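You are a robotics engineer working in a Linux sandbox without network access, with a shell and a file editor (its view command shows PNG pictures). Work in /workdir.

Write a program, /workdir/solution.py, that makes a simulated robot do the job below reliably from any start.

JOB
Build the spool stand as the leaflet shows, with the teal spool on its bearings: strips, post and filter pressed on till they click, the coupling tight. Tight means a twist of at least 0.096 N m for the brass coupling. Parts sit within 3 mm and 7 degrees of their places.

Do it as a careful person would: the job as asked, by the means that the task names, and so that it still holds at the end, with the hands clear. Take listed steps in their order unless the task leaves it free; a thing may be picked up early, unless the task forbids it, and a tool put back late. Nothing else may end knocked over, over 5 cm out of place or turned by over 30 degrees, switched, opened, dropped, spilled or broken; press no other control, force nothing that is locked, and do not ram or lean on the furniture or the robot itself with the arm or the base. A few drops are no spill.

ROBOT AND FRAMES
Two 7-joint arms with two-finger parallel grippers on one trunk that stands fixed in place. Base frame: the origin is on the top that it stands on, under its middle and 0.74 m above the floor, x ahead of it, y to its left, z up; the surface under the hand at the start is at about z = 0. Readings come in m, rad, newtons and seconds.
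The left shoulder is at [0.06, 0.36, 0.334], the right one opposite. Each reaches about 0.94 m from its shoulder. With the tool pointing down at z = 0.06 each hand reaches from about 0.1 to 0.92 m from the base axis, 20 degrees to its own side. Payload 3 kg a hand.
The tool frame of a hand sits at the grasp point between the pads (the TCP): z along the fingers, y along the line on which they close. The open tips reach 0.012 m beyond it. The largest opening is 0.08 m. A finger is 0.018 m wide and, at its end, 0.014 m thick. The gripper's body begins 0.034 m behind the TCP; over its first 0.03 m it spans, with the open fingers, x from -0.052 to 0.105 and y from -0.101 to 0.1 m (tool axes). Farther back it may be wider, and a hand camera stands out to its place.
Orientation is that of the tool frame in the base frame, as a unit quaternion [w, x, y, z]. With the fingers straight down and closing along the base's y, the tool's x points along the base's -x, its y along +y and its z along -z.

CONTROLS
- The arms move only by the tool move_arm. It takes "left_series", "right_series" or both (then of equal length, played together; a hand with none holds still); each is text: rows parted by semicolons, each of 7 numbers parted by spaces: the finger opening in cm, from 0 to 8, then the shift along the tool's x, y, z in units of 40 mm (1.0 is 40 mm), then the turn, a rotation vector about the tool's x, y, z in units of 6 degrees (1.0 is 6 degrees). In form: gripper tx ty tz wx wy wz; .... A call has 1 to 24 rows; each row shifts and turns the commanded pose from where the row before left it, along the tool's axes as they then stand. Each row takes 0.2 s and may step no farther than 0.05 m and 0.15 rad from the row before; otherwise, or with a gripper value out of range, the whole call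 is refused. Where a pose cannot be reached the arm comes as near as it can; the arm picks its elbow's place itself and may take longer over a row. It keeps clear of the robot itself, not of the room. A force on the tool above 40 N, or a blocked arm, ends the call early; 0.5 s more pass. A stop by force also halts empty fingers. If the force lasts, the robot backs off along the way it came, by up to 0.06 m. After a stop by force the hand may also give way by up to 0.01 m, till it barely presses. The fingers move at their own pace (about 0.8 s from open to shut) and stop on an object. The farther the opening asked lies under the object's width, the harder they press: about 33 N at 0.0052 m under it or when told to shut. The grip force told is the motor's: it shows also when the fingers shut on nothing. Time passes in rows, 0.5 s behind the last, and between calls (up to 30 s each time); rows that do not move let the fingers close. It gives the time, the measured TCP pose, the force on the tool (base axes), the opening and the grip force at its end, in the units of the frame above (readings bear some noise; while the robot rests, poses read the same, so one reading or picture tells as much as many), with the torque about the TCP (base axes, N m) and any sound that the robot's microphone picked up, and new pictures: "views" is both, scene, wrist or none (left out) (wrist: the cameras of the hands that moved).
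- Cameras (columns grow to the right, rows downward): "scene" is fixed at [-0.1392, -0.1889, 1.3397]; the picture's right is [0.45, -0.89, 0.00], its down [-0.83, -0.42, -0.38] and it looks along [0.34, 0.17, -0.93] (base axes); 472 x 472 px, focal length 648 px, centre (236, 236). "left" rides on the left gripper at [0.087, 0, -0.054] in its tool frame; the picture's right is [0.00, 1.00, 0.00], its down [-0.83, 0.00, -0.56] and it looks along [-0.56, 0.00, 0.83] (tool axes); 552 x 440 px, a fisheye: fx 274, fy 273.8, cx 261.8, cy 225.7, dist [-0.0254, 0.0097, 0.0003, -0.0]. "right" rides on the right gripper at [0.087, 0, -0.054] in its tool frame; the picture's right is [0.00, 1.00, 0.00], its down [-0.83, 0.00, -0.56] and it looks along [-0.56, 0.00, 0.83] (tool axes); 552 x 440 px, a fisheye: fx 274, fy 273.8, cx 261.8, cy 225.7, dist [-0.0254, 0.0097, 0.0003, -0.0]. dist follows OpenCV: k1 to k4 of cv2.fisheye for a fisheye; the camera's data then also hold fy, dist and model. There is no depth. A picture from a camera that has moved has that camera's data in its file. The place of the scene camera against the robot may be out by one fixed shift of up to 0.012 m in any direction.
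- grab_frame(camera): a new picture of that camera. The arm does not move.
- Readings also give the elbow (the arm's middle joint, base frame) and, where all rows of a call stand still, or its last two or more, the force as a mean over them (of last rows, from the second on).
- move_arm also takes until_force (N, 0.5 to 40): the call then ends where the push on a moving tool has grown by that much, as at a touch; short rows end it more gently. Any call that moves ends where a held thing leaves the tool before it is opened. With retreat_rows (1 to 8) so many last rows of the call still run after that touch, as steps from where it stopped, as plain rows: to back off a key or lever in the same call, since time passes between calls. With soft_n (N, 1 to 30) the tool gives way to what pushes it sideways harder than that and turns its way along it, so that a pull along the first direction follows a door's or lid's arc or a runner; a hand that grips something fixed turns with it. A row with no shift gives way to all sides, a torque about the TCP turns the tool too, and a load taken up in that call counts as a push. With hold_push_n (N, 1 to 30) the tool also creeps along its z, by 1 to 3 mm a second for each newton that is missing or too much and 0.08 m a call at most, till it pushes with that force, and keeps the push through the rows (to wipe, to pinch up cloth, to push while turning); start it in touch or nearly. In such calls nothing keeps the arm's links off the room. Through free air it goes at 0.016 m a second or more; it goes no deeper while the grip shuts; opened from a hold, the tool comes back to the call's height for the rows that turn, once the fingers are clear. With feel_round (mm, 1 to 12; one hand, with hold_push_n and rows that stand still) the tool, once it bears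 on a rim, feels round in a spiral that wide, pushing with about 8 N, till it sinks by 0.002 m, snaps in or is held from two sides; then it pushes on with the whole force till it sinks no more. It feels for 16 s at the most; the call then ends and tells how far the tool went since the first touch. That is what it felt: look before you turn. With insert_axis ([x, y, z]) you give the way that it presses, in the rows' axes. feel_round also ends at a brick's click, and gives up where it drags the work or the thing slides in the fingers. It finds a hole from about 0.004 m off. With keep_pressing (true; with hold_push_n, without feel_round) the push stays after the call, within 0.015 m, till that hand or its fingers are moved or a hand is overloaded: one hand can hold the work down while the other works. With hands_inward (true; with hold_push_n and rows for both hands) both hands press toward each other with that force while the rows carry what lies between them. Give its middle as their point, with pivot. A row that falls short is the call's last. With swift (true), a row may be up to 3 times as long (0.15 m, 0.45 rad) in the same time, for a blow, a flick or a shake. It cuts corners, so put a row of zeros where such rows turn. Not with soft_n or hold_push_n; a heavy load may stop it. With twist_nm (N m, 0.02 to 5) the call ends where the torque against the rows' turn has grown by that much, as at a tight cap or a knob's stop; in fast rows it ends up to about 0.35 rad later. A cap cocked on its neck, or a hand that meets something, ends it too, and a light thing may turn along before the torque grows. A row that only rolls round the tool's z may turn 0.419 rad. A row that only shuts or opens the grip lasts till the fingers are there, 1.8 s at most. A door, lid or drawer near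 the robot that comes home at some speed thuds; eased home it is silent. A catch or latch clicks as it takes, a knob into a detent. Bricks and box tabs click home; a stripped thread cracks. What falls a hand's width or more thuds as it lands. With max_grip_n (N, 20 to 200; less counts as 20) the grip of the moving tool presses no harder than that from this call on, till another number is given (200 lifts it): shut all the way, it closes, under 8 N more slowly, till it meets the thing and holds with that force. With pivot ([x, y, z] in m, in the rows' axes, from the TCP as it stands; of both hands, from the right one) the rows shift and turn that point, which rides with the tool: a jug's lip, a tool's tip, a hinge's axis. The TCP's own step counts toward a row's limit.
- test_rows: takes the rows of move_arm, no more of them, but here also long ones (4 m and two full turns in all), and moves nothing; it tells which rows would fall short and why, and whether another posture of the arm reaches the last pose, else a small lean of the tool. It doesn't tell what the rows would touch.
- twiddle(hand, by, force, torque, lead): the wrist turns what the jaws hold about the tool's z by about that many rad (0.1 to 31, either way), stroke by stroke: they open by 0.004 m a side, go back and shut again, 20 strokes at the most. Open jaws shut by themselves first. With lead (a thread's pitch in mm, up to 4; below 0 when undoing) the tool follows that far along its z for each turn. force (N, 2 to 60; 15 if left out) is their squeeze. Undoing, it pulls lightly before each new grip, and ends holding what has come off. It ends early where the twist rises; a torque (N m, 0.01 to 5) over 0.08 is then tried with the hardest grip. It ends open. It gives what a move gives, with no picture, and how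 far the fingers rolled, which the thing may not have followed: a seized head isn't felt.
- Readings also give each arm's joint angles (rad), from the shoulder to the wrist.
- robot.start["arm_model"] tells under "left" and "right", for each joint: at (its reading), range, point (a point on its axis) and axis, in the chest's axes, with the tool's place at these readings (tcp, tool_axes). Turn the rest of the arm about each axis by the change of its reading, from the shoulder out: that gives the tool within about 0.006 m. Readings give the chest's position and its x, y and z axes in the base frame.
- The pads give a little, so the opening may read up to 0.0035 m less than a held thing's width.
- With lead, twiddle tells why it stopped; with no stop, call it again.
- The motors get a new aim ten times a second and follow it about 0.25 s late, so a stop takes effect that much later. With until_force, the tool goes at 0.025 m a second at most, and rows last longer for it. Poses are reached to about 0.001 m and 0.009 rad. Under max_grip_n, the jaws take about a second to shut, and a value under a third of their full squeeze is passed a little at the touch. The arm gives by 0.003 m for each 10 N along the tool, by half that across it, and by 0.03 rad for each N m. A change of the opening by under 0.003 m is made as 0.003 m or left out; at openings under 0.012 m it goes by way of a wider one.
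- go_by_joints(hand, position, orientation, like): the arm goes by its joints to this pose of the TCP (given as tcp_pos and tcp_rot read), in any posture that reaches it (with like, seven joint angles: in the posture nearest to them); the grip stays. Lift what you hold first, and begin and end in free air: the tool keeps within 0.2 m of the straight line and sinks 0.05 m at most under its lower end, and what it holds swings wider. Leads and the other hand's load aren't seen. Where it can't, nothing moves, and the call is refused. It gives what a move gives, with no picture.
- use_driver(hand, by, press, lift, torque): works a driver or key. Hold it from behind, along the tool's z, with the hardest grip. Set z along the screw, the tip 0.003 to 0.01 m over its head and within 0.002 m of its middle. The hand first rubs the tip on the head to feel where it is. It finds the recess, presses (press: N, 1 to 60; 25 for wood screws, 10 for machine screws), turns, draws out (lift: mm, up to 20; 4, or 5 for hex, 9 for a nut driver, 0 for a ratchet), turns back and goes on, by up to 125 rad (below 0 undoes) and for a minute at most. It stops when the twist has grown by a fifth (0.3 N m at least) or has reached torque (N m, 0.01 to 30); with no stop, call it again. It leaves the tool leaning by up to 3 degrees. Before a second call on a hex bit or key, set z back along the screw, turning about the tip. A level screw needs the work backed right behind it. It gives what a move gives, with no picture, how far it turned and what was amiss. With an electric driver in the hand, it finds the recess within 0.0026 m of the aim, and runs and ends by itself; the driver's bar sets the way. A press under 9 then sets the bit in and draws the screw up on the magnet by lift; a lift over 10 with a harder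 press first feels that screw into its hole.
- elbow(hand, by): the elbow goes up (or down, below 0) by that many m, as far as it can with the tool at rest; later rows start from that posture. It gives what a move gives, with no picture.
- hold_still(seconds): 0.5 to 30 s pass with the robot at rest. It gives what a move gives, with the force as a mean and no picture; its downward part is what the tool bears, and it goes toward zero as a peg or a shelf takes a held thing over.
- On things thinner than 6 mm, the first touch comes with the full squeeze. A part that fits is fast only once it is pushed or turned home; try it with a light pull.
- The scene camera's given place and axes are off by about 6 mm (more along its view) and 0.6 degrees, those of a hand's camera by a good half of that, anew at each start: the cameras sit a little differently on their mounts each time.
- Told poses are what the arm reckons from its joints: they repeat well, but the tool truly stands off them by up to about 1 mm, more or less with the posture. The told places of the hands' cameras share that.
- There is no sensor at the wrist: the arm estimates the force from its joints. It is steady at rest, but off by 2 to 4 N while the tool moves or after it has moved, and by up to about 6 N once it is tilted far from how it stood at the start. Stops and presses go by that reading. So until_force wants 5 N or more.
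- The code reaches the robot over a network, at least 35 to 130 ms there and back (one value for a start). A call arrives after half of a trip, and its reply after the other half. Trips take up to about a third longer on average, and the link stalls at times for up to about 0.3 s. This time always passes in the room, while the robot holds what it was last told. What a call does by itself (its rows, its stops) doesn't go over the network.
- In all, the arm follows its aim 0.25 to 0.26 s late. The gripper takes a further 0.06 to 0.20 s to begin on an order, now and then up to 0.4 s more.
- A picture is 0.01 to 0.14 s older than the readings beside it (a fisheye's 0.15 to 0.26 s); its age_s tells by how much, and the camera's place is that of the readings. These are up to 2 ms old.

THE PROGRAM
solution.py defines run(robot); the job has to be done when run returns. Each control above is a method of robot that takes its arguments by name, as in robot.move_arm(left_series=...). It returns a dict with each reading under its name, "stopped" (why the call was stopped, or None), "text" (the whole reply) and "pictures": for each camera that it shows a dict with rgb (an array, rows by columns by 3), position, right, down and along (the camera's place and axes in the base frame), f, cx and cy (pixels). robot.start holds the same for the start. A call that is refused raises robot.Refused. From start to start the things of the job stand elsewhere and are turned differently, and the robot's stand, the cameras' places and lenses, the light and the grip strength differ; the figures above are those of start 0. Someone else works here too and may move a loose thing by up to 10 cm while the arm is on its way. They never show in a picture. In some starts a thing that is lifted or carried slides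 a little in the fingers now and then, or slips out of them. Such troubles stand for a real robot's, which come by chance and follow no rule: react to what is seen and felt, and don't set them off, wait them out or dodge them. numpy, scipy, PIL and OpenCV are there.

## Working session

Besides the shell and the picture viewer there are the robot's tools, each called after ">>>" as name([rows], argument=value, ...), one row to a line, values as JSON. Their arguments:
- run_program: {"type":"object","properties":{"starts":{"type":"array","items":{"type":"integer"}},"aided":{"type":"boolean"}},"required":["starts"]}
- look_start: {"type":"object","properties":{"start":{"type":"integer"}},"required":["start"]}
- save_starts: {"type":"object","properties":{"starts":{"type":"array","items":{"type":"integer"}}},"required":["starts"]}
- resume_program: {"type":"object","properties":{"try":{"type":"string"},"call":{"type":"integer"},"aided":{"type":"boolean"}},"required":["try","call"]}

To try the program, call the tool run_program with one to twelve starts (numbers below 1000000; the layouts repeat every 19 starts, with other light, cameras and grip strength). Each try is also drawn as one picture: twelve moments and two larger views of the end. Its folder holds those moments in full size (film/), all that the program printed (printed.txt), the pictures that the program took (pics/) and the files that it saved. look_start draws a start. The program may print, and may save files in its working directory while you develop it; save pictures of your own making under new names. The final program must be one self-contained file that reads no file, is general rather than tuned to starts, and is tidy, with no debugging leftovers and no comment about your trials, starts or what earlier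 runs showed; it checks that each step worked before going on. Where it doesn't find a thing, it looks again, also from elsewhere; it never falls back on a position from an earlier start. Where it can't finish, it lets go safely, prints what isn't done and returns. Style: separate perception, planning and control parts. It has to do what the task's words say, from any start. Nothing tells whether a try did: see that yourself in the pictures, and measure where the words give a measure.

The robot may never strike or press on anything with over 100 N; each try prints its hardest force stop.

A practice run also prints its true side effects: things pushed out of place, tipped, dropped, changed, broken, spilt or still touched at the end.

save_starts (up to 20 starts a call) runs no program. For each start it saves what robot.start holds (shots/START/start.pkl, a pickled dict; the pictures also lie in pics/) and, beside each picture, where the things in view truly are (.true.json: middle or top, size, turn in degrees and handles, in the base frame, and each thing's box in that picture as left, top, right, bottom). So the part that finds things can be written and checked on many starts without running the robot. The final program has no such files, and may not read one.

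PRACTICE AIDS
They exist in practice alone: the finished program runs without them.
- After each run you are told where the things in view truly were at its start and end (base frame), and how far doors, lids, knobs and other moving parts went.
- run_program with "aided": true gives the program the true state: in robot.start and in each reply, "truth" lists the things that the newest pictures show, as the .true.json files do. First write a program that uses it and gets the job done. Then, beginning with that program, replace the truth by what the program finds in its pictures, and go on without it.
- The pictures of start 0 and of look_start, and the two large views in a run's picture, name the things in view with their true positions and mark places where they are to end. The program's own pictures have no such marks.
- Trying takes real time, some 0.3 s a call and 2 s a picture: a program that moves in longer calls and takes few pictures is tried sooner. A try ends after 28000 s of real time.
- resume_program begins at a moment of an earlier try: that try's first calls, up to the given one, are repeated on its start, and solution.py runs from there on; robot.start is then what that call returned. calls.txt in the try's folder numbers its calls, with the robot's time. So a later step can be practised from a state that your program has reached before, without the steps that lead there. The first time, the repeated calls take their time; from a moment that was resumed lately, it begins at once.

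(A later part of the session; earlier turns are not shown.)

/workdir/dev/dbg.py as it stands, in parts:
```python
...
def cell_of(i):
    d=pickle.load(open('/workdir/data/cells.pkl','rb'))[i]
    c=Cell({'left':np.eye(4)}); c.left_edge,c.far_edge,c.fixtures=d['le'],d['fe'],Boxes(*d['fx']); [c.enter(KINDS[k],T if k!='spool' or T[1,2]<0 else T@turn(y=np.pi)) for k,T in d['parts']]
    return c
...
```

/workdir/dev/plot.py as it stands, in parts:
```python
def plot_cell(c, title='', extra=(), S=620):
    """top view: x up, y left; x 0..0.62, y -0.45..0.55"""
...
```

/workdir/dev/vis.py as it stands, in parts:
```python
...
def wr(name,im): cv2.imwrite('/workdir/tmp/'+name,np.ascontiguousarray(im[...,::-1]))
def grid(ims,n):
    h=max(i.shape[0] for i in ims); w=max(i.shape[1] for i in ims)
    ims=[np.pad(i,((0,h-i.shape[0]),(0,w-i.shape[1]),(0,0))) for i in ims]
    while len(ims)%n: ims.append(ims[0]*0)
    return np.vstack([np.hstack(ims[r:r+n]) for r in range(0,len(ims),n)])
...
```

```bash
cd /workdir; cat dev/src/00_head.py dev/src/10_hand.py dev/src/15_shapes.py dev/src/16_kit.py
```

```text
"""Builds the spool stand of the leaflet with two arms.

The file has four parts: geometry and the shapes of the kit, perception, planning, and control.
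Lengths are in metres, angles in radians, and poses are 4 x 4 matrices in the base frame.
"""
import copy
import itertools

import cv2
import numpy as np
from scipy import ndimage
from scipy.spatial import ConvexHull
from scipy.spatial.transform import Rotation

MM = 0.001
DEG = np.pi / 180
SIDES = ("left", "right")
OTHER = {"left": "right", "right": "left"}


class Trouble(Exception):
    """A step did not work out; the text tells what was seen or felt."""


# ======================================================================================
# Geometry
# ======================================================================================

def pose_of(rot=np.eye(3), pos=(0, 0, 0)):
    pose = np.eye(4)
    pose[:3, :3], pose[:3, 3] = rot, pos
    return pose


def shift(x=0.0, y=0.0, z=0.0):
    return pose_of(pos=(x, y, z))


def turn(x=0.0, y=0.0, z=0.0):
    """The rotation with this rotation vector."""
    return pose_of(cv2.Rodrigues(np.array([x, y, z], float))[0])


def from_axes(y, z, pos=(0, 0, 0)):
    """The pose with this z axis whose y axis is as near to the given one as can be."""
    z = unit(z)
    x = unit(np.cross(y, z))
    return pose_of(np.stack([x, np.cross(z, x), z], 1), pos)


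def inverse(pose):
    return pose_of(pose[:3, :3].T, -pose[:3, :3].T @ pose[:3, 3])


def apply(pose, points):
    return np.asarray(points, float) @ pose[:3, :3].T + pose[:3, 3]


def unit(vectors):
    vectors = np.asarray(vectors, float)
    return vectors / (np.linalg.norm(vectors, axis=-1, keepdims=True) + 1e-12)


def rotvec(rot):
    return Rotation.from_matrix(rot[:3, :3]).as_rotvec()


def yaw_of(pose):
    return np.arctan2(pose[1, 0], pose[0, 0])


def apart(a, b):
    """Distance and angle between two poses."""
    return np.linalg.norm(a[:3, 3] - b[:3, 3]), np.linalg.norm(rotvec(a[:3, :3].T @ b[:3, :3]))


def blend(a, b, share):
    """The pose that share of the way from a to b."""
    rot = a @ turn(*share * rotvec(a[:3, :3].T @ b[:3, :3]))
    return pose_of(rot[:3, :3], a[:3, 3] + share * (b[:3, 3] - a[:3, 3]))


def between(a, b, step, angle_step):
    """Poses on the straight way from a (left out) to b, no farther apart than the steps."""
    distance, angle = apart(a, b)
    count = max(1, int(np.ceil(max(distance / step, angle / angle_step))))
    return [blend(a, b, (k + 1) / count) for k in range(count)]


class Boxes:
    """A set of oriented boxes."""

    def __init__(self, poses=(), halves=()):
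        self.poses = np.array(poses, float).reshape(-1, 4, 4)
        self.halves = np.array(halves, float).reshape(-1, 3)

    @staticmethod
    def spans(*spans):
        """Boxes from (x0, x1, y0, y1, z0, z1) in millimetres."""
        spans = np.array(spans, float).reshape(-1, 3, 2) * MM
        return Boxes([shift(*s.mean(1)) for s in spans], np.abs(spans[..., 1] - spans[..., 0]) / 2)

    def __add__(self, other):
        return Boxes(np.concatenate([self.poses, other.poses]), np.concatenate([self.halves, other.halves]))

    def __len__(self):
        return len(self.halves)

    def moved(self, pose):
        return Boxes(pose @ self.poses, self.halves)

    def grown(self, margin):
        return Boxes(self.poses, self.halves + margin)

    def distances(self, points):
        """Signed distance of each point to each box."""
        rots = self.poses[:, :3, :3]
        local = points @ rots.transpose(1, 0, 2).reshape(3, -1)
        local = local.reshape(*points.shape[:-1], -1, 3) - np.einsum("bi,bij->bj", self.poses[:, :3, 3], rots)
        over = np.abs(local) - self.halves
        x, y, z = over[..., 0], over[..., 1], over[..., 2]
        outside = np.sqrt(np.maximum(x, 0) ** 2 + np.maximum(y, 0) ** 2 + np.maximum(z, 0) ** 2)
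        return outside + np.minimum(np.maximum(np.maximum(x, y), z), 0)

    def gaps(self, other):
        """The gap between each of these boxes and each of the others."""
        a, b = np.indices((len(self), len(other))).reshape(2, -1)
        return box_gaps(self.poses[a], self.halves[a], other.poses[b], other.halves[b]).reshape(len(self), len(other))

    def near(self, points, distance):
        """Those of the boxes that may come within this distance of the box round the points."""
        points = points.reshape(-1, 3)
        low, high = points.min(0) - distance, points.max(0) + distance
        extents = np.einsum("bij,bj->bi", np.abs(self.poses[:, :3, :3]), self.halves)
        keep = ((self.poses[:, :3, 3] + extents > low) & (self.poses[:, :3, 3] - extents < high)).all(1)
        return Boxes(self.poses[keep], self.halves[keep])

    def hide(self, eye, points):
        """Which of the points lie behind a box as seen from the eye."""
        rots = self.poses[:, :3, :3]
        origin = np.einsum("bi,bij->bj", eye - self.poses[:, :3, 3], rots)
        rays = np.einsum("ni,bij->nbj", points - eye, rots) + 1e-12
        one, two = (-self.halves - origin) / rays, (self.halves - origin) / rays
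        enter, leave = np.minimum(one, two).max(-1), np.maximum(one, two).min(-1)
        return ((enter < leave) & (enter > 0) & (enter < 1)).any(-1)


def box_gaps(poses_a, halves_a, poses_b, halves_b):
    """For pairs of boxes, the widest gap along a separating axis (below zero: they overlap)."""
    rot_a = poses_a[:, :3, :3]
    c = rot_a.transpose(0, 2, 1) @ poses_b[:, :3, :3]
    t = np.einsum("ni,nij->nj", poses_b[:, :3, 3] - poses_a[:, :3, 3], rot_a)
    m = np.abs(c)
    face_a = np.abs(t) - halves_a - np.einsum("nij,nj->ni", m, halves_b)
    face_b = np.abs(np.einsum("ni,nij->nj", t, c)) - halves_b - np.einsum("nij,ni->nj", m, halves_a)
    i, k = [1, 2, 0], [2, 0, 1]
    edge = (np.abs(t[:, k, None] * c[:, i] - t[:, i, None] * c[:, k])
            - halves_a[:, i, None] * m[:, k] - halves_a[:, k, None] * m[:, i]
            - halves_b[:, None, i] * m[:, :, k] - halves_b[:, None, k] * m[:, :, i])
    length = np.sqrt(np.maximum(1 - c * c, 1e-9))
    edge = np.where(length > 0.05, edge / length, -np.inf)
    return np.maximum(np.maximum(face_a.max(1), face_b.max(1)), edge.max((1, 2)))


# ======================================================================================
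# Shapes of the hand and of the kit
# ======================================================================================

TIP = 0.012             # how far the fingers reach beyond the TCP
LENS = from_axes((-0.8262, 0, -0.5634), (-0.5634, 0, 0.8262), (0.087, 0, -0.054))   # camera in the tool frame
DOWN = turn(y=np.pi)    # fingers down, camera towards the robot

GRIPPER = Boxes.spans((-20, 20, -102, 102, -60, -34), (-23, 23, -102, 102, -100, -60), (-31, 31, -55, 55, -104, -55))
CAMERA = Boxes.spans((-22, 22, -10, 24, -26, 1)).moved(LENS) + Boxes.spans((25, 85, -12, 12, -125, -85))
PALM = GRIPPER + CAMERA + Boxes.spans((-52.5, 0, -18, 18, -100, -46))


def finger_boxes(opening):
    half = opening / 2 / MM
    return Boxes.spans(*[span for s in (1, -1) for span in (
        (-9, 9, s * half, s * (half + 14.5), -9, 12), (-10.5, 10.5, s * half, s * (half + 26), -34, -9))])


WRIST = Boxes.spans((-48, 48, -48, 48, -260, -100))


def finger_shadows(opening):
    """What the fingers hide, with a little to spare."""
    return finger_boxes(opening).grown(0.5 * MM)


# For each colour, the weights of red, green and blue whose sum is high on it and low on its surroundings.
KEYS = {"blue": (-0.6, -0.4, 1), "yellow": (0.5, 0.5, -1), "pink": (1, -0.8, -0.2), "brass": (0.8, 0.2, -1),
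        "red": (1, -0.6, -0.4), "teal": (-1, 0.6, 0.4), "white": (0.4, 0.35, 0.25), "black": (-0.4, -0.35, -0.25)}
COLOURS = list(KEYS)


def ring(radius, x=0.0, y=0.0, corners=28):
    angles = np.arange(corners) * 2 * np.pi / corners
    return np.c_[x + radius * np.cos(angles), y + radius * np.sin(angles)]


def oblong(x0, x1, y0, y1, radius=0.0):
    """A rectangle with round corners, anticlockwise."""
    angles = np.linspace(0, np.pi / 2, 7 if radius else 1)
    centres = [(x1 - radius, y1 - radius), (x0 + radius, y1 - radius), (x0 + radius, y0 + radius), (x1 - radius, y0 + radius)]
    return np.array([(x + radius * np.cos(a + k * np.pi / 2), y + radius * np.sin(a + k * np.pi / 2))
                     for k, (x, y) in enumerate(centres) for a in angles])


def layers(*pairs):
    """The corners of outlines at their heights: outline, z, outline, z, ..."""
    return np.vstack([np.c_[outline, np.full(len(outline), z)] for outline, z in zip(pairs[::2], pairs[1::2])])


def prism(outline, z0, z1):
    return layers(outline, z0, outline, z1)


class Shape:
    """A thing as convex pieces, with points on its edges for the camera and boxes for the planner."""

    def __init__(self, pieces, boxes, marks=(), spacing=2.5):
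        """pieces: (corners, colour or None); marks: (outline with its colour to the left, z, facing, colour); in mm."""
        self.boxes = boxes
        self.planes, self.piece_colours, samples = [], [], []
        for corners, colour in pieces:
            hull = ConvexHull(corners)
            self.planes.append(np.unique(hull.equations.round(5), axis=0) * (1, 1, 1, MM))
            self.piece_colours.append(COLOURS.index(colour) if colour else -1)
            for face, slot in itertools.product(range(len(hull.simplices)) if colour else (), range(3)):
                other = hull.neighbors[face, slot]
                one, two = hull.equations[[face, other], :3]
                if face < other and one @ two < 0.9999:
                    a, b = corners[np.delete(hull.simplices[face], slot)]
                    samples += [(*p, *unit(b - a), *one, *two, COLOURS.index(colour), 0) for p in self.along(a, b, spacing)]
        for outline, z, facing, colour in marks:
            corners = layers(outline, z)
            for a, b in zip(corners, np.roll(corners, -1, 0)):
                outward = np.cross(unit(b - a), (0, 0, 1))
                samples += [(*p, *unit(b - a), 0, 0, facing, *outward, COLOURS.index(colour), 1) for p in self.along(a, b, spacing)]
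        samples = np.array(samples)
        self.points, self.tangents = samples[:, :3] * MM, samples[:, 3:6]
        self.faces, self.others = samples[:, 6:9], samples[:, 9:12]
        self.colours, self.is_mark = samples[:, 12].astype(int), samples[:, 13] > 0
        self.corners = np.vstack([corners for corners, _ in pieces]) * MM
        self.middle = (self.corners.min(0) + self.corners.max(0)) / 2
        self.radius = np.linalg.norm(self.corners - self.middle, axis=1).max()

    @staticmethod
    def along(a, b, spacing):
        count = max(1, int(np.linalg.norm(b - a) / spacing))
        return a + (np.arange(count)[:, None] + 0.5) / count * (b - a)

    def edges_seen_from(self, eye):
        """The points on the outline and on the marks that face the eye, with their outward directions."""
        rays = unit(eye - self.points)
        one, two = (rays * self.faces).sum(1), (rays * self.others).sum(1)
        index = np.nonzero(np.where(self.is_mark, one > 0.25, one * two < 0))[0]
        across = unit(np.cross(self.tangents[index], rays[index]))
        side = self.others[index] + self.faces[index] * ~self.is_mark[index, None]
        return index, across * np.sign((across * side).sum(1))[:, None]

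    def hits(self, eye, points):
        """Where the ray from the eye through each point enters each piece (1 at the point, infinite for a miss)."""
        out = np.full((len(points), len(self.planes)), np.inf)
        rays = points - eye
        near = np.linalg.norm(np.cross(unit(rays), self.middle - eye), axis=1) < self.radius
        for index, planes in enumerate(self.planes if near.any() else ()):
            slopes = rays[near] @ planes[:, :3].T + 1e-15
            at = -(planes[:, :3] @ eye + planes[:, 3]) / slopes
            enter, leave = np.where(slopes < 0, at, -np.inf).max(1), np.where(slopes > 0, at, np.inf).min(1)
            out[near, index] = np.where((enter < leave) & (enter > 0), enter, np.inf)
        return out


# The kit, in millimetres. The base's origin is under its middle, with y towards its nose. A frame's origin is on
# its back between the pins, with y towards its top edge; a strip's is on its face with the holes. The other parts
# have z along their axis, from the end that goes on first.
BASE_TOP, SLOT_X, SLOT_Y, SOCKET_Y = 14.0, 16.5, -26.0, 76.0
PIN_X, PIN_TOP, PLATE, SHOULDER, RIB_TOP = 45.2, 23.8, 8.0, 23.5, 18.0
POST_TOP = 67.8

BASE_OUTLINE = np.array([(42, -96), (50, -88), (50, 44), (24, 96), (-24, 96), (-50, 44), (-50, -88), (-42, -96)], float)
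BASE_HOLES = [oblong(x - 4.4, x + 4.4, SLOT_Y - 30.4, SLOT_Y + 30.4) for x in (SLOT_X, -SLOT_X)]
BASE_HOLES.append(oblong(-13.4, 13.4, SOCKET_Y - 10.4, SOCKET_Y + 10.4))
BASE = Shape([(prism(BASE_OUTLINE, 0, BASE_TOP), None)], Boxes.spans((-50, 50, -96, 62, 0, 14), (-38, 38, 62, 96, 0, 14)),
             [(outline, BASE_TOP, 1, "white") for outline in [BASE_OUTLINE] + [hole[::-1] for hole in BASE_HOLES]], 3.0)

FRAME = Shape([(prism(oblong(-59, 59, -SHOULDER, 13.5, 11.5), 0, PLATE), "blue"), (prism(oblong(-30, 30, -35, -20), 0, PLATE), "blue"),
               (prism(oblong(-14.4, 14.4, -13.5, -5.9), 4, RIB_TOP), "blue")]
              + [(layers(ring(3.8, x), 4, ring(3.8, x), 22.2, ring(3.1, x), PIN_TOP), "blue") for x in (PIN_X, -PIN_X)]
              + [(prism(ring(5.3, x), 4, 9.5), "blue") for x in (PIN_X, -PIN_X)],
              Boxes.spans((-59, 59, -23.5, 13.5, 0, 8), (-30, 30, -35, -23, 0, 8), (-14, 14, -13.5, -5.5, 8, 18),
                          (41.5, 49.5, -4, 4, 8, 24), (-49.5, -41.5, -4, 4, 8, 24)))

STRIP = Shape([(prism(np.vstack([ring(14, 45), ring(14, -45)]), 0, 9), "yellow")], Boxes.spans((-59, 59, -14, 14, 0, 9)))

SEAL = [(outline, z, np.sign(z), "red") for outline in (ring(8.7), ring(5.9, corners=20)[::-1]) for z in (3.5, -3.5)]
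BEARING = Shape([(prism(ring(11), -3.5, 3.5), None)], Boxes.spans((-11, 11, -11, 11, -3.5, 3.5)), SEAL)

POST = Shape([(prism(oblong(-13, 13, -10, 10), 0, POST_TOP), "blue"), (layers(ring(4), 60, ring(4), 75.5, ring(3), 77), "blue")],
             Boxes.spans((-13, 13, -10, 10, 0, POST_TOP), (-4, 4, -4, 4, POST_TOP, 77)), spacing=2.0)

COUPLING = Shape([(prism(ring(9 / np.cos(np.pi / 6), corners=6), 0, 12), "brass"), (prism(ring(7.5), 6, 16), "brass"),
                  (prism(ring(4), 10, 23), "black")], Boxes.spans((-10.4, 10.4, -9, 9, 0, 16), (-4, 4, -4, 4, 16, 23)), spacing=1.2)

FILTER = Shape([(layers(ring(11), 0, ring(11), 22, ring(5), 28), "pink")], Boxes.spans((-11, 11, -11, 11, 0, 28)), spacing=1.8)


SPOOL = Shape([(prism(ring(80, corners=72), z, z + 3), "black") for z in (-28, 25)] + [(prism(ring(62, corners=48), -25, 25), "teal")],
              Boxes([turn(z=k * np.pi / 6) for k in range(6)], [(0.08, 0.0215, 0.028)] * 6), spacing=6.0)

LEAFLET_SLOPE = np.arctan2(265, 186)
LEAFLET = Shape([(prism(oblong(-210, 210, 0, 324), -1, 0), None)], Boxes.spans((-210, 210, 0, 324, -200, 2)),
                [(oblong(-210, 210, 0, 324), 0, 1, "white")], 8.0)


class Kind:
    """A sort of part: how many the kit has, its shape and colour, and the ways in which it can lie (the usual one first)."""

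    def __init__(self, name, count, shape, colour, *attitudes):
        self.name, self.count, self.shape, self.colour = name, count, shape, colour
        self.rests = [self.resting(attitude) for attitude in attitudes]

    def resting(self, attitude):
        """The pose in which it lies so on the table, with its middle over the origin."""
        corners = apply(attitude, self.shape.corners)
        low, high = corners.min(0), corners.max(0)
        return shift(*-(low + high)[:2] / 2, -low[2]) @ attitude


UPRIGHT, UPSIDE_DOWN, ON_SIDE = np.eye(4), turn(x=np.pi), turn(y=np.pi / 2) @ turn(z=np.pi / 2)
KINDS = {kind.name: kind for kind in (
    Kind("base", 1, BASE, "white", turn(z=np.pi / 2)),
    Kind("frame", 2, FRAME, "blue", UPRIGHT),
    Kind("bearing", 4, BEARING, "red", UPRIGHT),
    Kind("strip", 2, STRIP, "yellow", UPRIGHT),
    Kind("post", 1, POST, "blue", ON_SIDE),
    Kind("coupling", 1, COUPLING, "brass", ON_SIDE),
    Kind("filter", 1, FILTER, "pink", ON_SIDE),
    Kind("spool", 1, SPOOL, "teal", turn(x=np.pi / 2)))}
KINDS["bearing"].rests.insert(0, shift(z=0.0145))
KINDS["spool"].rests = [shift(z=0.004) @ KINDS["spool"].rests[0]]
```

```bash
cd /workdir; cat dev/src/40_kin.py; cat dev/plot.py
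```

```text
# ======================================================================================
# Planning: the arms' kinematics, clearances and paths
# ======================================================================================

# Modified Denavit-Hartenberg rows (a, d, alpha) from the shoulder out, and the tool's length.
LINKS = [(0, 0, 0), (0, 0, -np.pi / 2), (0, 0.316, np.pi / 2), (0.0825, 0, np.pi / 2),
         (-0.0825, 0.384, -np.pi / 2), (0, 0, np.pi / 2), (0.088, 0, np.pi / 2)]
TOOL_LENGTH = 0.207
JOINT_ZERO = np.array([0, 0, 0, 0, 0, np.pi, np.pi])

# Balls that cover the links: (link, x, y, z, radius).
LINK_BALLS = np.array([
    (0, 0, -0.07, 0, 0.06), (1, 0, 0, 0.07, 0.06), (1, 0, -0.09, 0.02, 0.06), (1, 0, -0.17, 0, 0.06),
    (2, 0, 0, -0.08, 0.06), (2, 0.04, 0.04, -0.02, 0.06), (2, 0.0825, 0.06, 0, 0.055),
    (3, 0, 0, 0.06, 0.055), (3, -0.05, 0.05, 0.03, 0.06), (3, -0.0825, 0.10, 0, 0.06),
    (4, 0, 0, -0.22, 0.06), (4, 0, 0.05, -0.17, 0.05), (4, 0, 0.08, -0.12, 0.04), (4, 0, 0.085, -0.06, 0.042),
    (4, 0, 0.08, 0, 0.055), (4, 0, 0.035, 0, 0.05), (5, 0, 0, 0, 0.05), (5, 0.045, 0, 0, 0.05),
    (5, 0.088, 0.045, 0, 0.052), (5, 0.088, -0.01, 0, 0.05), (6, 0, 0, 0.075, 0.047),
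    (6, 0.045, 0.02, 0.08, 0.028), (6, 0.045, -0.02, 0.08, 0.028)])
WRIST_BALLS = LINK_BALLS[:, 0] >= 5
ARM_MARGIN = 0.015
ELBOW_ROOM = 0.010      # the least room between arms that work together


class Kinematics:
    """Forward and inverse kinematics of one arm."""

    def __init__(self, side, start):
        model = start["arm_model"][side]
        mirror = np.sign(model["axis"][0][2])
        self.signs = np.array([mirror, 1, mirror, -1, mirror, -1, mirror])
        self.shoulder = np.add(start["chest position"], model["point"][0])
        self.low, self.high = np.array(model["range"]).T

    @staticmethod
    def link(index, angles):
        a, d, alpha = LINKS[index]
        c, s, ca, sa = np.cos(angles), np.sin(angles), np.cos(alpha), np.sin(alpha)
        out = np.zeros((len(angles), 4, 4))
        out[:, 0, 0], out[:, 0, 1] = c, -s
        out[:, 1, 0], out[:, 1, 1], out[:, 2, 0], out[:, 2, 1] = s * ca, c * ca, s * sa, c * sa
        out[:, 1, 2], out[:, 2, 2], out[:, :, 3] = -sa, ca, (a, -d * sa, d * ca, 1)
        return out

    def frames(self, joints):
        """For each posture, the frames of the seven links and of the tool."""
        angles = np.atleast_2d(joints) * self.signs + JOINT_ZERO
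        frame, out = shift(*self.shoulder), []
        for index in range(7):
            frame = frame @ self.link(index, angles[:, index])
            out.append(frame)
        return np.stack(out + [frame @ shift(z=TOOL_LENGTH)], 1)

    def tool(self, joints):
        return self.frames(joints)[0, 7]

    @staticmethod
    def balls(frames):
        links = frames[:, LINK_BALLS[:, 0].astype(int)]
        return np.einsum("nbij,bj->nbi", links[..., :3, :3], LINK_BALLS[:, 1:4]) + links[..., :3, 3]

    def slack(self, joints):
        """How far the nearest joint is from its limit."""
        return np.minimum(joints - self.low, self.high - joints).min(-1)

    def strain(self, joints):
        """How awkward postures are: joints near their limits, the elbow low or stretched, the wrist twisted."""
        room = np.minimum(joints - self.low, self.high - joints)
        room[..., 3] += 0.15
        return ((np.maximum(0.45 - room, 0) ** 2).sum(-1) * 12 + 0.6 * joints[..., 2] ** 2 + 0.12 * joints[..., 4] ** 2
                + 0.08 * joints[..., 0] ** 2 + 6 * np.maximum(1.0 - joints[..., 3], 0) ** 2)

    def postures(self, pose, slack=0.06):
        """Postures that reach the pose, over the last joint's range, the easiest first."""
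        last = np.arange(self.low[6], self.high[6], 0.04) * self.signs[6] + np.pi
        wrist = pose @ shift(z=-TOOL_LENGTH) @ np.linalg.inv(self.link(6, last))
        back = np.einsum("ni,nij->nj", self.shoulder - wrist[:, :3, 3], wrist[:, :3, :3])
        upper, fore = complex(-LINKS[3][0], -LINKS[2][1]), complex(LINKS[4][0], LINKS[4][1])
        cosine = (abs(upper) ** 2 + abs(fore) ** 2 - (back ** 2).sum(1)) / (2 * abs(upper) * abs(fore))
        elbow = np.angle(upper) - np.angle(fore) + np.arccos(np.clip(cosine, -1, 1))
        span = upper * np.exp(-1j * elbow) - fore
        sine = back[:, 2] / (span.real + 1e-12)
        keep = (np.abs(cosine) < 1) & (np.abs(sine) < 1)
        last, wrist, back, elbow, span, sine = (v[keep] for v in (last, wrist, back, elbow, span, sine))
        found = []
        for roll in (np.arcsin(sine), np.pi - np.arcsin(sine)):
            bend = np.arctan2(span.imag, span.real * np.cos(roll)) - np.arctan2(back[:, 1], back[:, 0])
            outer = self.link(3, elbow) @ self.link(4, roll) @ self.link(5, bend)
            r = wrist[:, :3, :3] @ outer[:, :3, :3].transpose(0, 2, 1)
            for s in (1, -1):
                found.append(np.stack([np.arctan2(s * r[:, 1, 2], s * r[:, 0, 2]),
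                                       s * np.arccos(np.clip(r[:, 2, 2], -1, 1)),
                                       np.arctan2(s * r[:, 2, 1], -s * r[:, 2, 0]), elbow, roll, bend, last], 1))
        middle = (self.low + self.high) / 2
        joints = ((np.concatenate(found) - JOINT_ZERO) * self.signs - middle + np.pi) % (2 * np.pi) - np.pi + middle
        joints = joints[self.slack(joints) > slack]
        return joints[np.argsort(self.strain(joints))]

    def follow(self, joints, poses):
        """The postures with which the arm follows the poses by the least joint motion; None where it cannot."""
        out = []
        for pose in poses:
            for _ in range(6):
                frames = self.frames(joints)[0]
                error = np.r_[pose[:3, 3] - frames[7, :3, 3], rotvec(pose[:3, :3] @ frames[7, :3, :3].T)]
                if np.abs(error).max() < 3e-4:
                    break
                axes = frames[:7, :3, 2] * self.signs[:, None]
                jacobian = np.vstack([np.cross(axes, frames[7, :3, 3] - frames[:7, :3, 3]).T, axes.T])
                joints = joints + jacobian.T @ np.linalg.solve(jacobian @ jacobian.T + 1e-4 * np.eye(6), error)
            else:
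                return None
            if self.slack(joints) < 0.02:
                return None
            out.append(joints)
        return np.array(out)


class Clearance:
    """Tells how far one arm, with its hand and load, stays from the room, itself and the other arm."""

    def __init__(self, kinematics, opening, things, load=Boxes(), margin=3 * MM):
        """things: the boxes to avoid; load: boxes in the tool frame."""
        self.kinematics, self.things = kinematics, things
        self.hand = PALM.grown(margin) + finger_boxes(opening) + load
        self.foot = arm_foot(kinematics.shoulder)
        self.far_hand, self.far_balls = Boxes(), np.zeros((0, 4))

    def beside(self, other, joints, with_hand=False):
        """The same, while the other arm stands in those postures; its hand counts for this hand only if told so."""
        both, frames = copy.copy(self), other.kinematics.frames(joints)
        both.far_hand = sum((other.hand.moved(tool) for tool in frames[:, 7]), Boxes())
        both.far_balls = np.vstack([np.c_[balls, LINK_BALLS[:, 4]] for balls in other.kinematics.balls(frames)])
        both.things = self.things + both.far_hand if with_hand else self.things
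        return both

    def of_hand(self, tools):
        """Clearance of the hand alone at these tool poses, up to 5 cm."""
        boxes = tools[:, None] @ self.hand.poses
        things = self.things + self.foot
        reach = np.linalg.norm(self.hand.halves, axis=1)
        near = things.distances(boxes[..., :3, 3]) - reach[:, None] < 0.05
        n, h, t = np.nonzero(near)
        gaps = np.full(len(tools), 0.05)
        if len(n):
            np.minimum.at(gaps, n, box_gaps(boxes[n, h], self.hand.halves[h], things.poses[t], things.halves[t]))
        if len(self.far_balls):
            gaps = np.minimum(gaps, self.hand_to_balls(tools, self.far_balls[None, :, :3], self.far_balls[:, 3]))
        return gaps

    def hand_to_balls(self, tools, centres, radii):
        local = (centres - tools[:, None, :3, 3]) @ tools[:, :3, :3]
        return (self.hand.distances(local).min(-1) - radii).min(-1) - 5 * MM

    def of_arm(self, joints):
        """Clearance of the links in these postures."""
        frames = self.kinematics.frames(joints)
        balls, radii = self.kinematics.balls(frames), LINK_BALLS[:, 4] + ARM_MARGIN
        gaps = ((self.things.near(balls, 0.15) + self.far_hand + TABLE).distances(balls[:, 2:]).min(-1) - radii[2:]).min(-1)
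        gaps = np.minimum(gaps, (self.foot.distances(balls[:, 12:]).min(-1) - radii[12:]).min(-1))
        gaps = np.minimum(gaps, self.hand_to_balls(frames[:, 7], balls[:, :12], LINK_BALLS[:12, 4]))
        pairs = np.linalg.norm(balls[:, WRIST_BALLS, None] - balls[:, None, :4], axis=-1)
        gaps = np.minimum(gaps, (pairs - LINK_BALLS[WRIST_BALLS, 4, None] - LINK_BALLS[:4, 4]).min((1, 2)))
        if len(self.far_balls):
            pairs = np.linalg.norm(balls[:, :, None] - self.far_balls[:, :3], axis=-1)
            gaps = np.minimum(gaps, (pairs - radii[:, None] - self.far_balls[:, 3]).min((1, 2)))
        return gaps

    def from_other_arm(self, joints):
        """The room that the arm and its hand leave to the other arm and its hand."""
        frames = self.kinematics.frames(joints)
        balls, hand = self.kinematics.balls(frames)[0], self.hand.moved(frames[0, 7])
        pairs = np.linalg.norm(balls[:, None] - self.far_balls[:, :3], axis=-1) - LINK_BALLS[:, 4:] - self.far_balls[:, 3]
        to_balls = min((self.far_hand.distances(balls) - LINK_BALLS[:, 4:]).min(),
                       (hand.distances(self.far_balls[:, :3]) - self.far_balls[:, 3:]).min())
        return min(pairs.min() - ARM_MARGIN, to_balls - 5 * MM, hand.gaps(self.far_hand).min())

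    def of(self, joints):
        return np.minimum(self.of_arm(joints), self.of_hand(self.kinematics.frames(joints)[:, 7]))


def arm_foot(shoulder):
    """The fixed column under a shoulder."""
    foot = Boxes.spans((-155, 10, -97, 97, 0, 25), (-155, 72, -48, 48, 0, 140), (-130, 48, -72, 72, 0, 140),
                       (-58, 58, -58, 58, 140, 280))
    return foot.moved(shift(shoulder[0], shoulder[1]))


def waiting_postures(kinematics, rng):
    """Easy postures with the hand in the air on the arm's own side."""
    postures = []
    for _ in range(400):
        place = rng.uniform((0.25, -0.25, 0.18), (0.55, 0.2, 0.45)) * (1, np.sign(kinematics.shoulder[1]), 1)
        tool = shift(*place + (0, kinematics.shoulder[1], 0)) @ turn(z=rng.uniform(-2, 2)) @ DOWN @ turn(y=rng.uniform(0, 0.5))
        postures += list(kinematics.postures(tool, 0.3)[:1])
    return np.array(postures)


class Line:
    """The postures with which an arm runs straight through some tool poses, and how awkward they are."""

    def __init__(self, clearance, postures, cost):
        self.clearance, self.postures, self.cost = clearance, postures, cost
        self.first, self.last = postures[0], postures[-1]


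def plan_lines(clearance, poses, near=None, tries=5, variety=0.15):
    """Lines through the poses whose postures differ by that much, the easiest first."""
    kinematics = clearance.kinematics
    ends = kinematics.postures(poses[-1])
    if not len(ends) or clearance.of_hand(np.array(poses)).min() < 0 or not len(kinematics.postures(poses[0])):
        return
    way = [poses[0]] + [p for a, b in zip(poses, poses[1:]) for p in between(a, b, 0.015, 0.12)]
    if clearance.of_hand(np.array(way)).min() < 0:
        return
    ends = ends[::1 + len(ends) // 60]
    gaps = clearance.of_arm(ends)
    costs = kinematics.strain(ends) + 40 * np.maximum(0.02 - gaps, 0)
    if near is not None:
        costs = costs + 0.25 * np.linalg.norm(ends - near, axis=1)
    tried = []
    for index in np.argsort(costs):
        if len(tried) < tries and gaps[index] > 0 and all(np.abs(ends[index] - q).max() > variety for q in tried):
            tried.append(ends[index])
            back = kinematics.follow(ends[index], way[::-1])
            if back is not None and clearance.of_arm(back).min() > 0 and kinematics.slack(back).min() > 0.05:
                yield Line(clearance, back[::-1], costs[index] + 0.3 * kinematics.strain(back[-1]))


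def plan_line(clearance, poses, near=None, tries=5):
    return next(plan_lines(clearance, poses, near, tries), None)


def plan_together(lines, helping):
    """Of lines for one arm and lines for the other, the easiest two that leave each other room: (cost, line, line) or None."""
    def samples(line):
        return line.postures[np.linspace(0, len(line.postures) - 1, 4).astype(int)]

    if not lines or not helping:
        return None
    own, other = (np.array([Kinematics.balls(line.clearance.kinematics.frames(line.last))[0] for line in group])
                  for group in (lines, helping))
    gaps = np.linalg.norm(own[:, None, :, None] - other[None, :, None], axis=-1) - LINK_BALLS[:, 4:] - LINK_BALLS[:, 4]
    gaps = gaps.min((2, 3)) - ARM_MARGIN
    costs = np.add.outer([line.cost for line in lines], [line.cost for line in helping]) + 40 * np.maximum(0.04 - gaps, 0)
    for a, b in zip(*np.unravel_index(np.argsort(costs, None), costs.shape)):
        if gaps[a, b] > ELBOW_ROOM and all(
                lines[a].clearance.beside(helping[b].clearance, far).from_other_arm(posture) > ELBOW_ROOM
                for far in (helping[b].last, helping[b].first) for posture in samples(lines[a])[::-1]):
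            return costs[a, b], lines[a], helping[b]
    return None


def plan_run(clearance, posture, way):
    """The posture at the end of the free part of a straight run from this posture; way is a shift in the base frame."""
    kinematics = clearance.kinematics
    start = kinematics.tool(posture)
    least = min(clearance.of(posture)[0] - 1 * MM, 0.01)
    for tool in between(start, shift(*way) @ start, 0.02, 1):
        onward = kinematics.follow(posture, [tool])
        if onward is None or kinematics.slack(onward[0]) < 0.1 or clearance.of(onward)[0] < least:
            break
        posture = onward[0]
    return posture


def plan_path(clearance, start, goal, rng, wanted=0.025):
    """Postures between which straight joint moves lead from start to goal; None if none are found."""
    kinematics = clearance.kinematics
    ends = np.array([start, goal])
    end_gaps = np.minimum(clearance.of(ends), wanted) - 2 * MM
    levers = np.array([0.6, 0.6, 0.5, 0.5, 0.25, 0.25, 0.12])

    def free(a, b):
        steps = np.linspace(a, b, 2 + int(np.abs(b - a) @ levers / 0.025))
        away = np.abs(steps[:, None] - ends) @ levers
        needed = np.minimum((end_gaps + 0.06 * away).min(1), wanted)
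        return all((clearance.of(steps[k::4]) >= needed[k::4]).all() for k in (2, 0, 1, 3) if len(steps) > k)

    def shorten(path):
        out = [path[0]]
        while len(path) > 1:
            index = next(i for i in range(len(path) - 1, 0, -1) if i == 1 or free(path[0], path[i]))
            path = path[index:]
            out.append(path[0])
        return out

    if free(start, goal):
        return [goal]
    trees = [([start], [-1]), ([goal], [-1])]
    for attempt in range(1500):
        spread = 0.25 + min(attempt / 200, 1.0)
        aim = start + rng.random() * (goal - start) + rng.normal(size=7) * spread - np.array([0, 0.3, 0, 0.2, 0, 0, 0])
        aim = np.clip(aim, kinematics.low + 0.12, kinematics.high - 0.12)
        if clearance.of(aim)[0] < wanted or kinematics.tool(aim)[2, 3] < 0.12:
            continue
        joined = []
        for nodes, parents in trees:
            index = int(np.argmin(np.abs(np.array(nodes) - aim) @ levers))
            if free(nodes[index], aim):
                nodes.append(aim)
                parents.append(index)
                joined.append(len(nodes) - 1)
        if len(joined) == 2:
            halves = []
            for (nodes, parents), index in zip(trees, joined):
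                halves.append([])
                while index >= 0:
                    halves[-1].append(nodes[index])
                    index = parents[index]
            return shorten(halves[0][::-1] + halves[1][1:])[1:]
    return None


def plot_cell(c, title='', extra=(), S=620):
    """top view: x up, y left; x 0..0.62, y -0.45..0.55"""
    im=np.full((int(0.62*S),int(1.0*S),3),245,np.uint8)
    y0=0.55 if c.left_edge<0.7 else 0.75
    P=lambda p:np.c_[(y0-p[:,1])*S,(0.62-p[:,0])*S]
    def boxes(B,col,fill=True,zmax=0.1):
        for T,h in zip(B.poses,B.halves):
            pts=apply(T,np.array(list(itertools.product((-1,1),repeat=3)))*h)
            if pts[:,2].min()>zmax: continue
            hull=cv2.convexHull(P(pts).astype(np.int32))
            cv2.fillPoly(im,[hull],col) if fill else cv2.polylines(im,[hull],True,col,1)
    L=c.fixtures
    boxes(Boxes(L.poses[2:],L.halves[2:]),(215,215,215)); boxes(CAMERA_POLE,(120,120,120),zmax=.2)
    for T in L.poses[:1]:
        a=apply(T,[(-.21,-.162,.1),(.21,-.162,.1)]); cv2.polylines(im,[P(a).astype(np.int32)],False,(0,0,0),2)
    for s in (1,-1): boxes(arm_foot((0.06,0.36*s)),(120,120,120))
    cols=dict(base=(200,190,160),frame=(40,70,220),bearing=(200,30,30),strip=(220,190,0),post=(90,140,255),coupling=(150,100,0),filter=(255,100,150),spool=(0,130,130))
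    for p in c.parts:
        boxes(p.shape.boxes.moved(p.pose()),cols.get(p.kind.name,(150,150,150)))
    for B,col in extra: boxes(B,col,False)
    cv2.putText(im,title,(4,16),0,0.6,(0,0,0),2); cv2.rectangle(im,(0,0),(im.shape[1]-1,im.shape[0]-1),(0,0,0))
    return im
```

```bash
cd /workdir; export OMP_NUM_THREADS=1 OPENBLAS_NUM_THREADS=1; cat dev/load.py; cat > /tmp/p.py <<'E'
exec(open('/workdir/dev/load.py').read())
exec(open('/workdir/dev/plot.py').read())
ims=[plot_cell(cell_of(i),str(i),S=500) for i in (0,1,2,3,5,9,13,16,17)]
wr('a.png',grid(ims,3))
E
python3 /tmp/p.py
```

```text
import glob,pickle,json,time,sys
sys.path.insert(0,'/workdir/dev')
for _f in sorted(glob.glob('/workdir/dev/src/*.py')): exec(compile(open(_f).read(),_f,'exec'))
np.set_printoptions(precision=3,suppress=True,linewidth=170)
from vis import wr,grid,gain
def start(i): return pickle.load(open(f'/workdir/shots/{i}/start.pkl','rb'))
def truth(i):
    out=[]
    for c in ('scene','left','right'):
        for t in json.load(open(f'/workdir/shots/{i}/pics/000_{c}.true.json'))['things']:
            if not any(o['name']==t['name'] and o['centre']==t['centre'] for o in out): out.append(t)
    return out
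exec(open('/workdir/dev/dbg.py').read())
def offline(path):
    d=pickle.load(open(path,'rb'))
    class R: start=d['readings']
    crew=Crew(R()); restore_state(crew,d)
    for s,(aim,grip) in d['arms'].items(): crew.arms[s].aim,crew.arms[s].grip=aim,grip
    return crew
```

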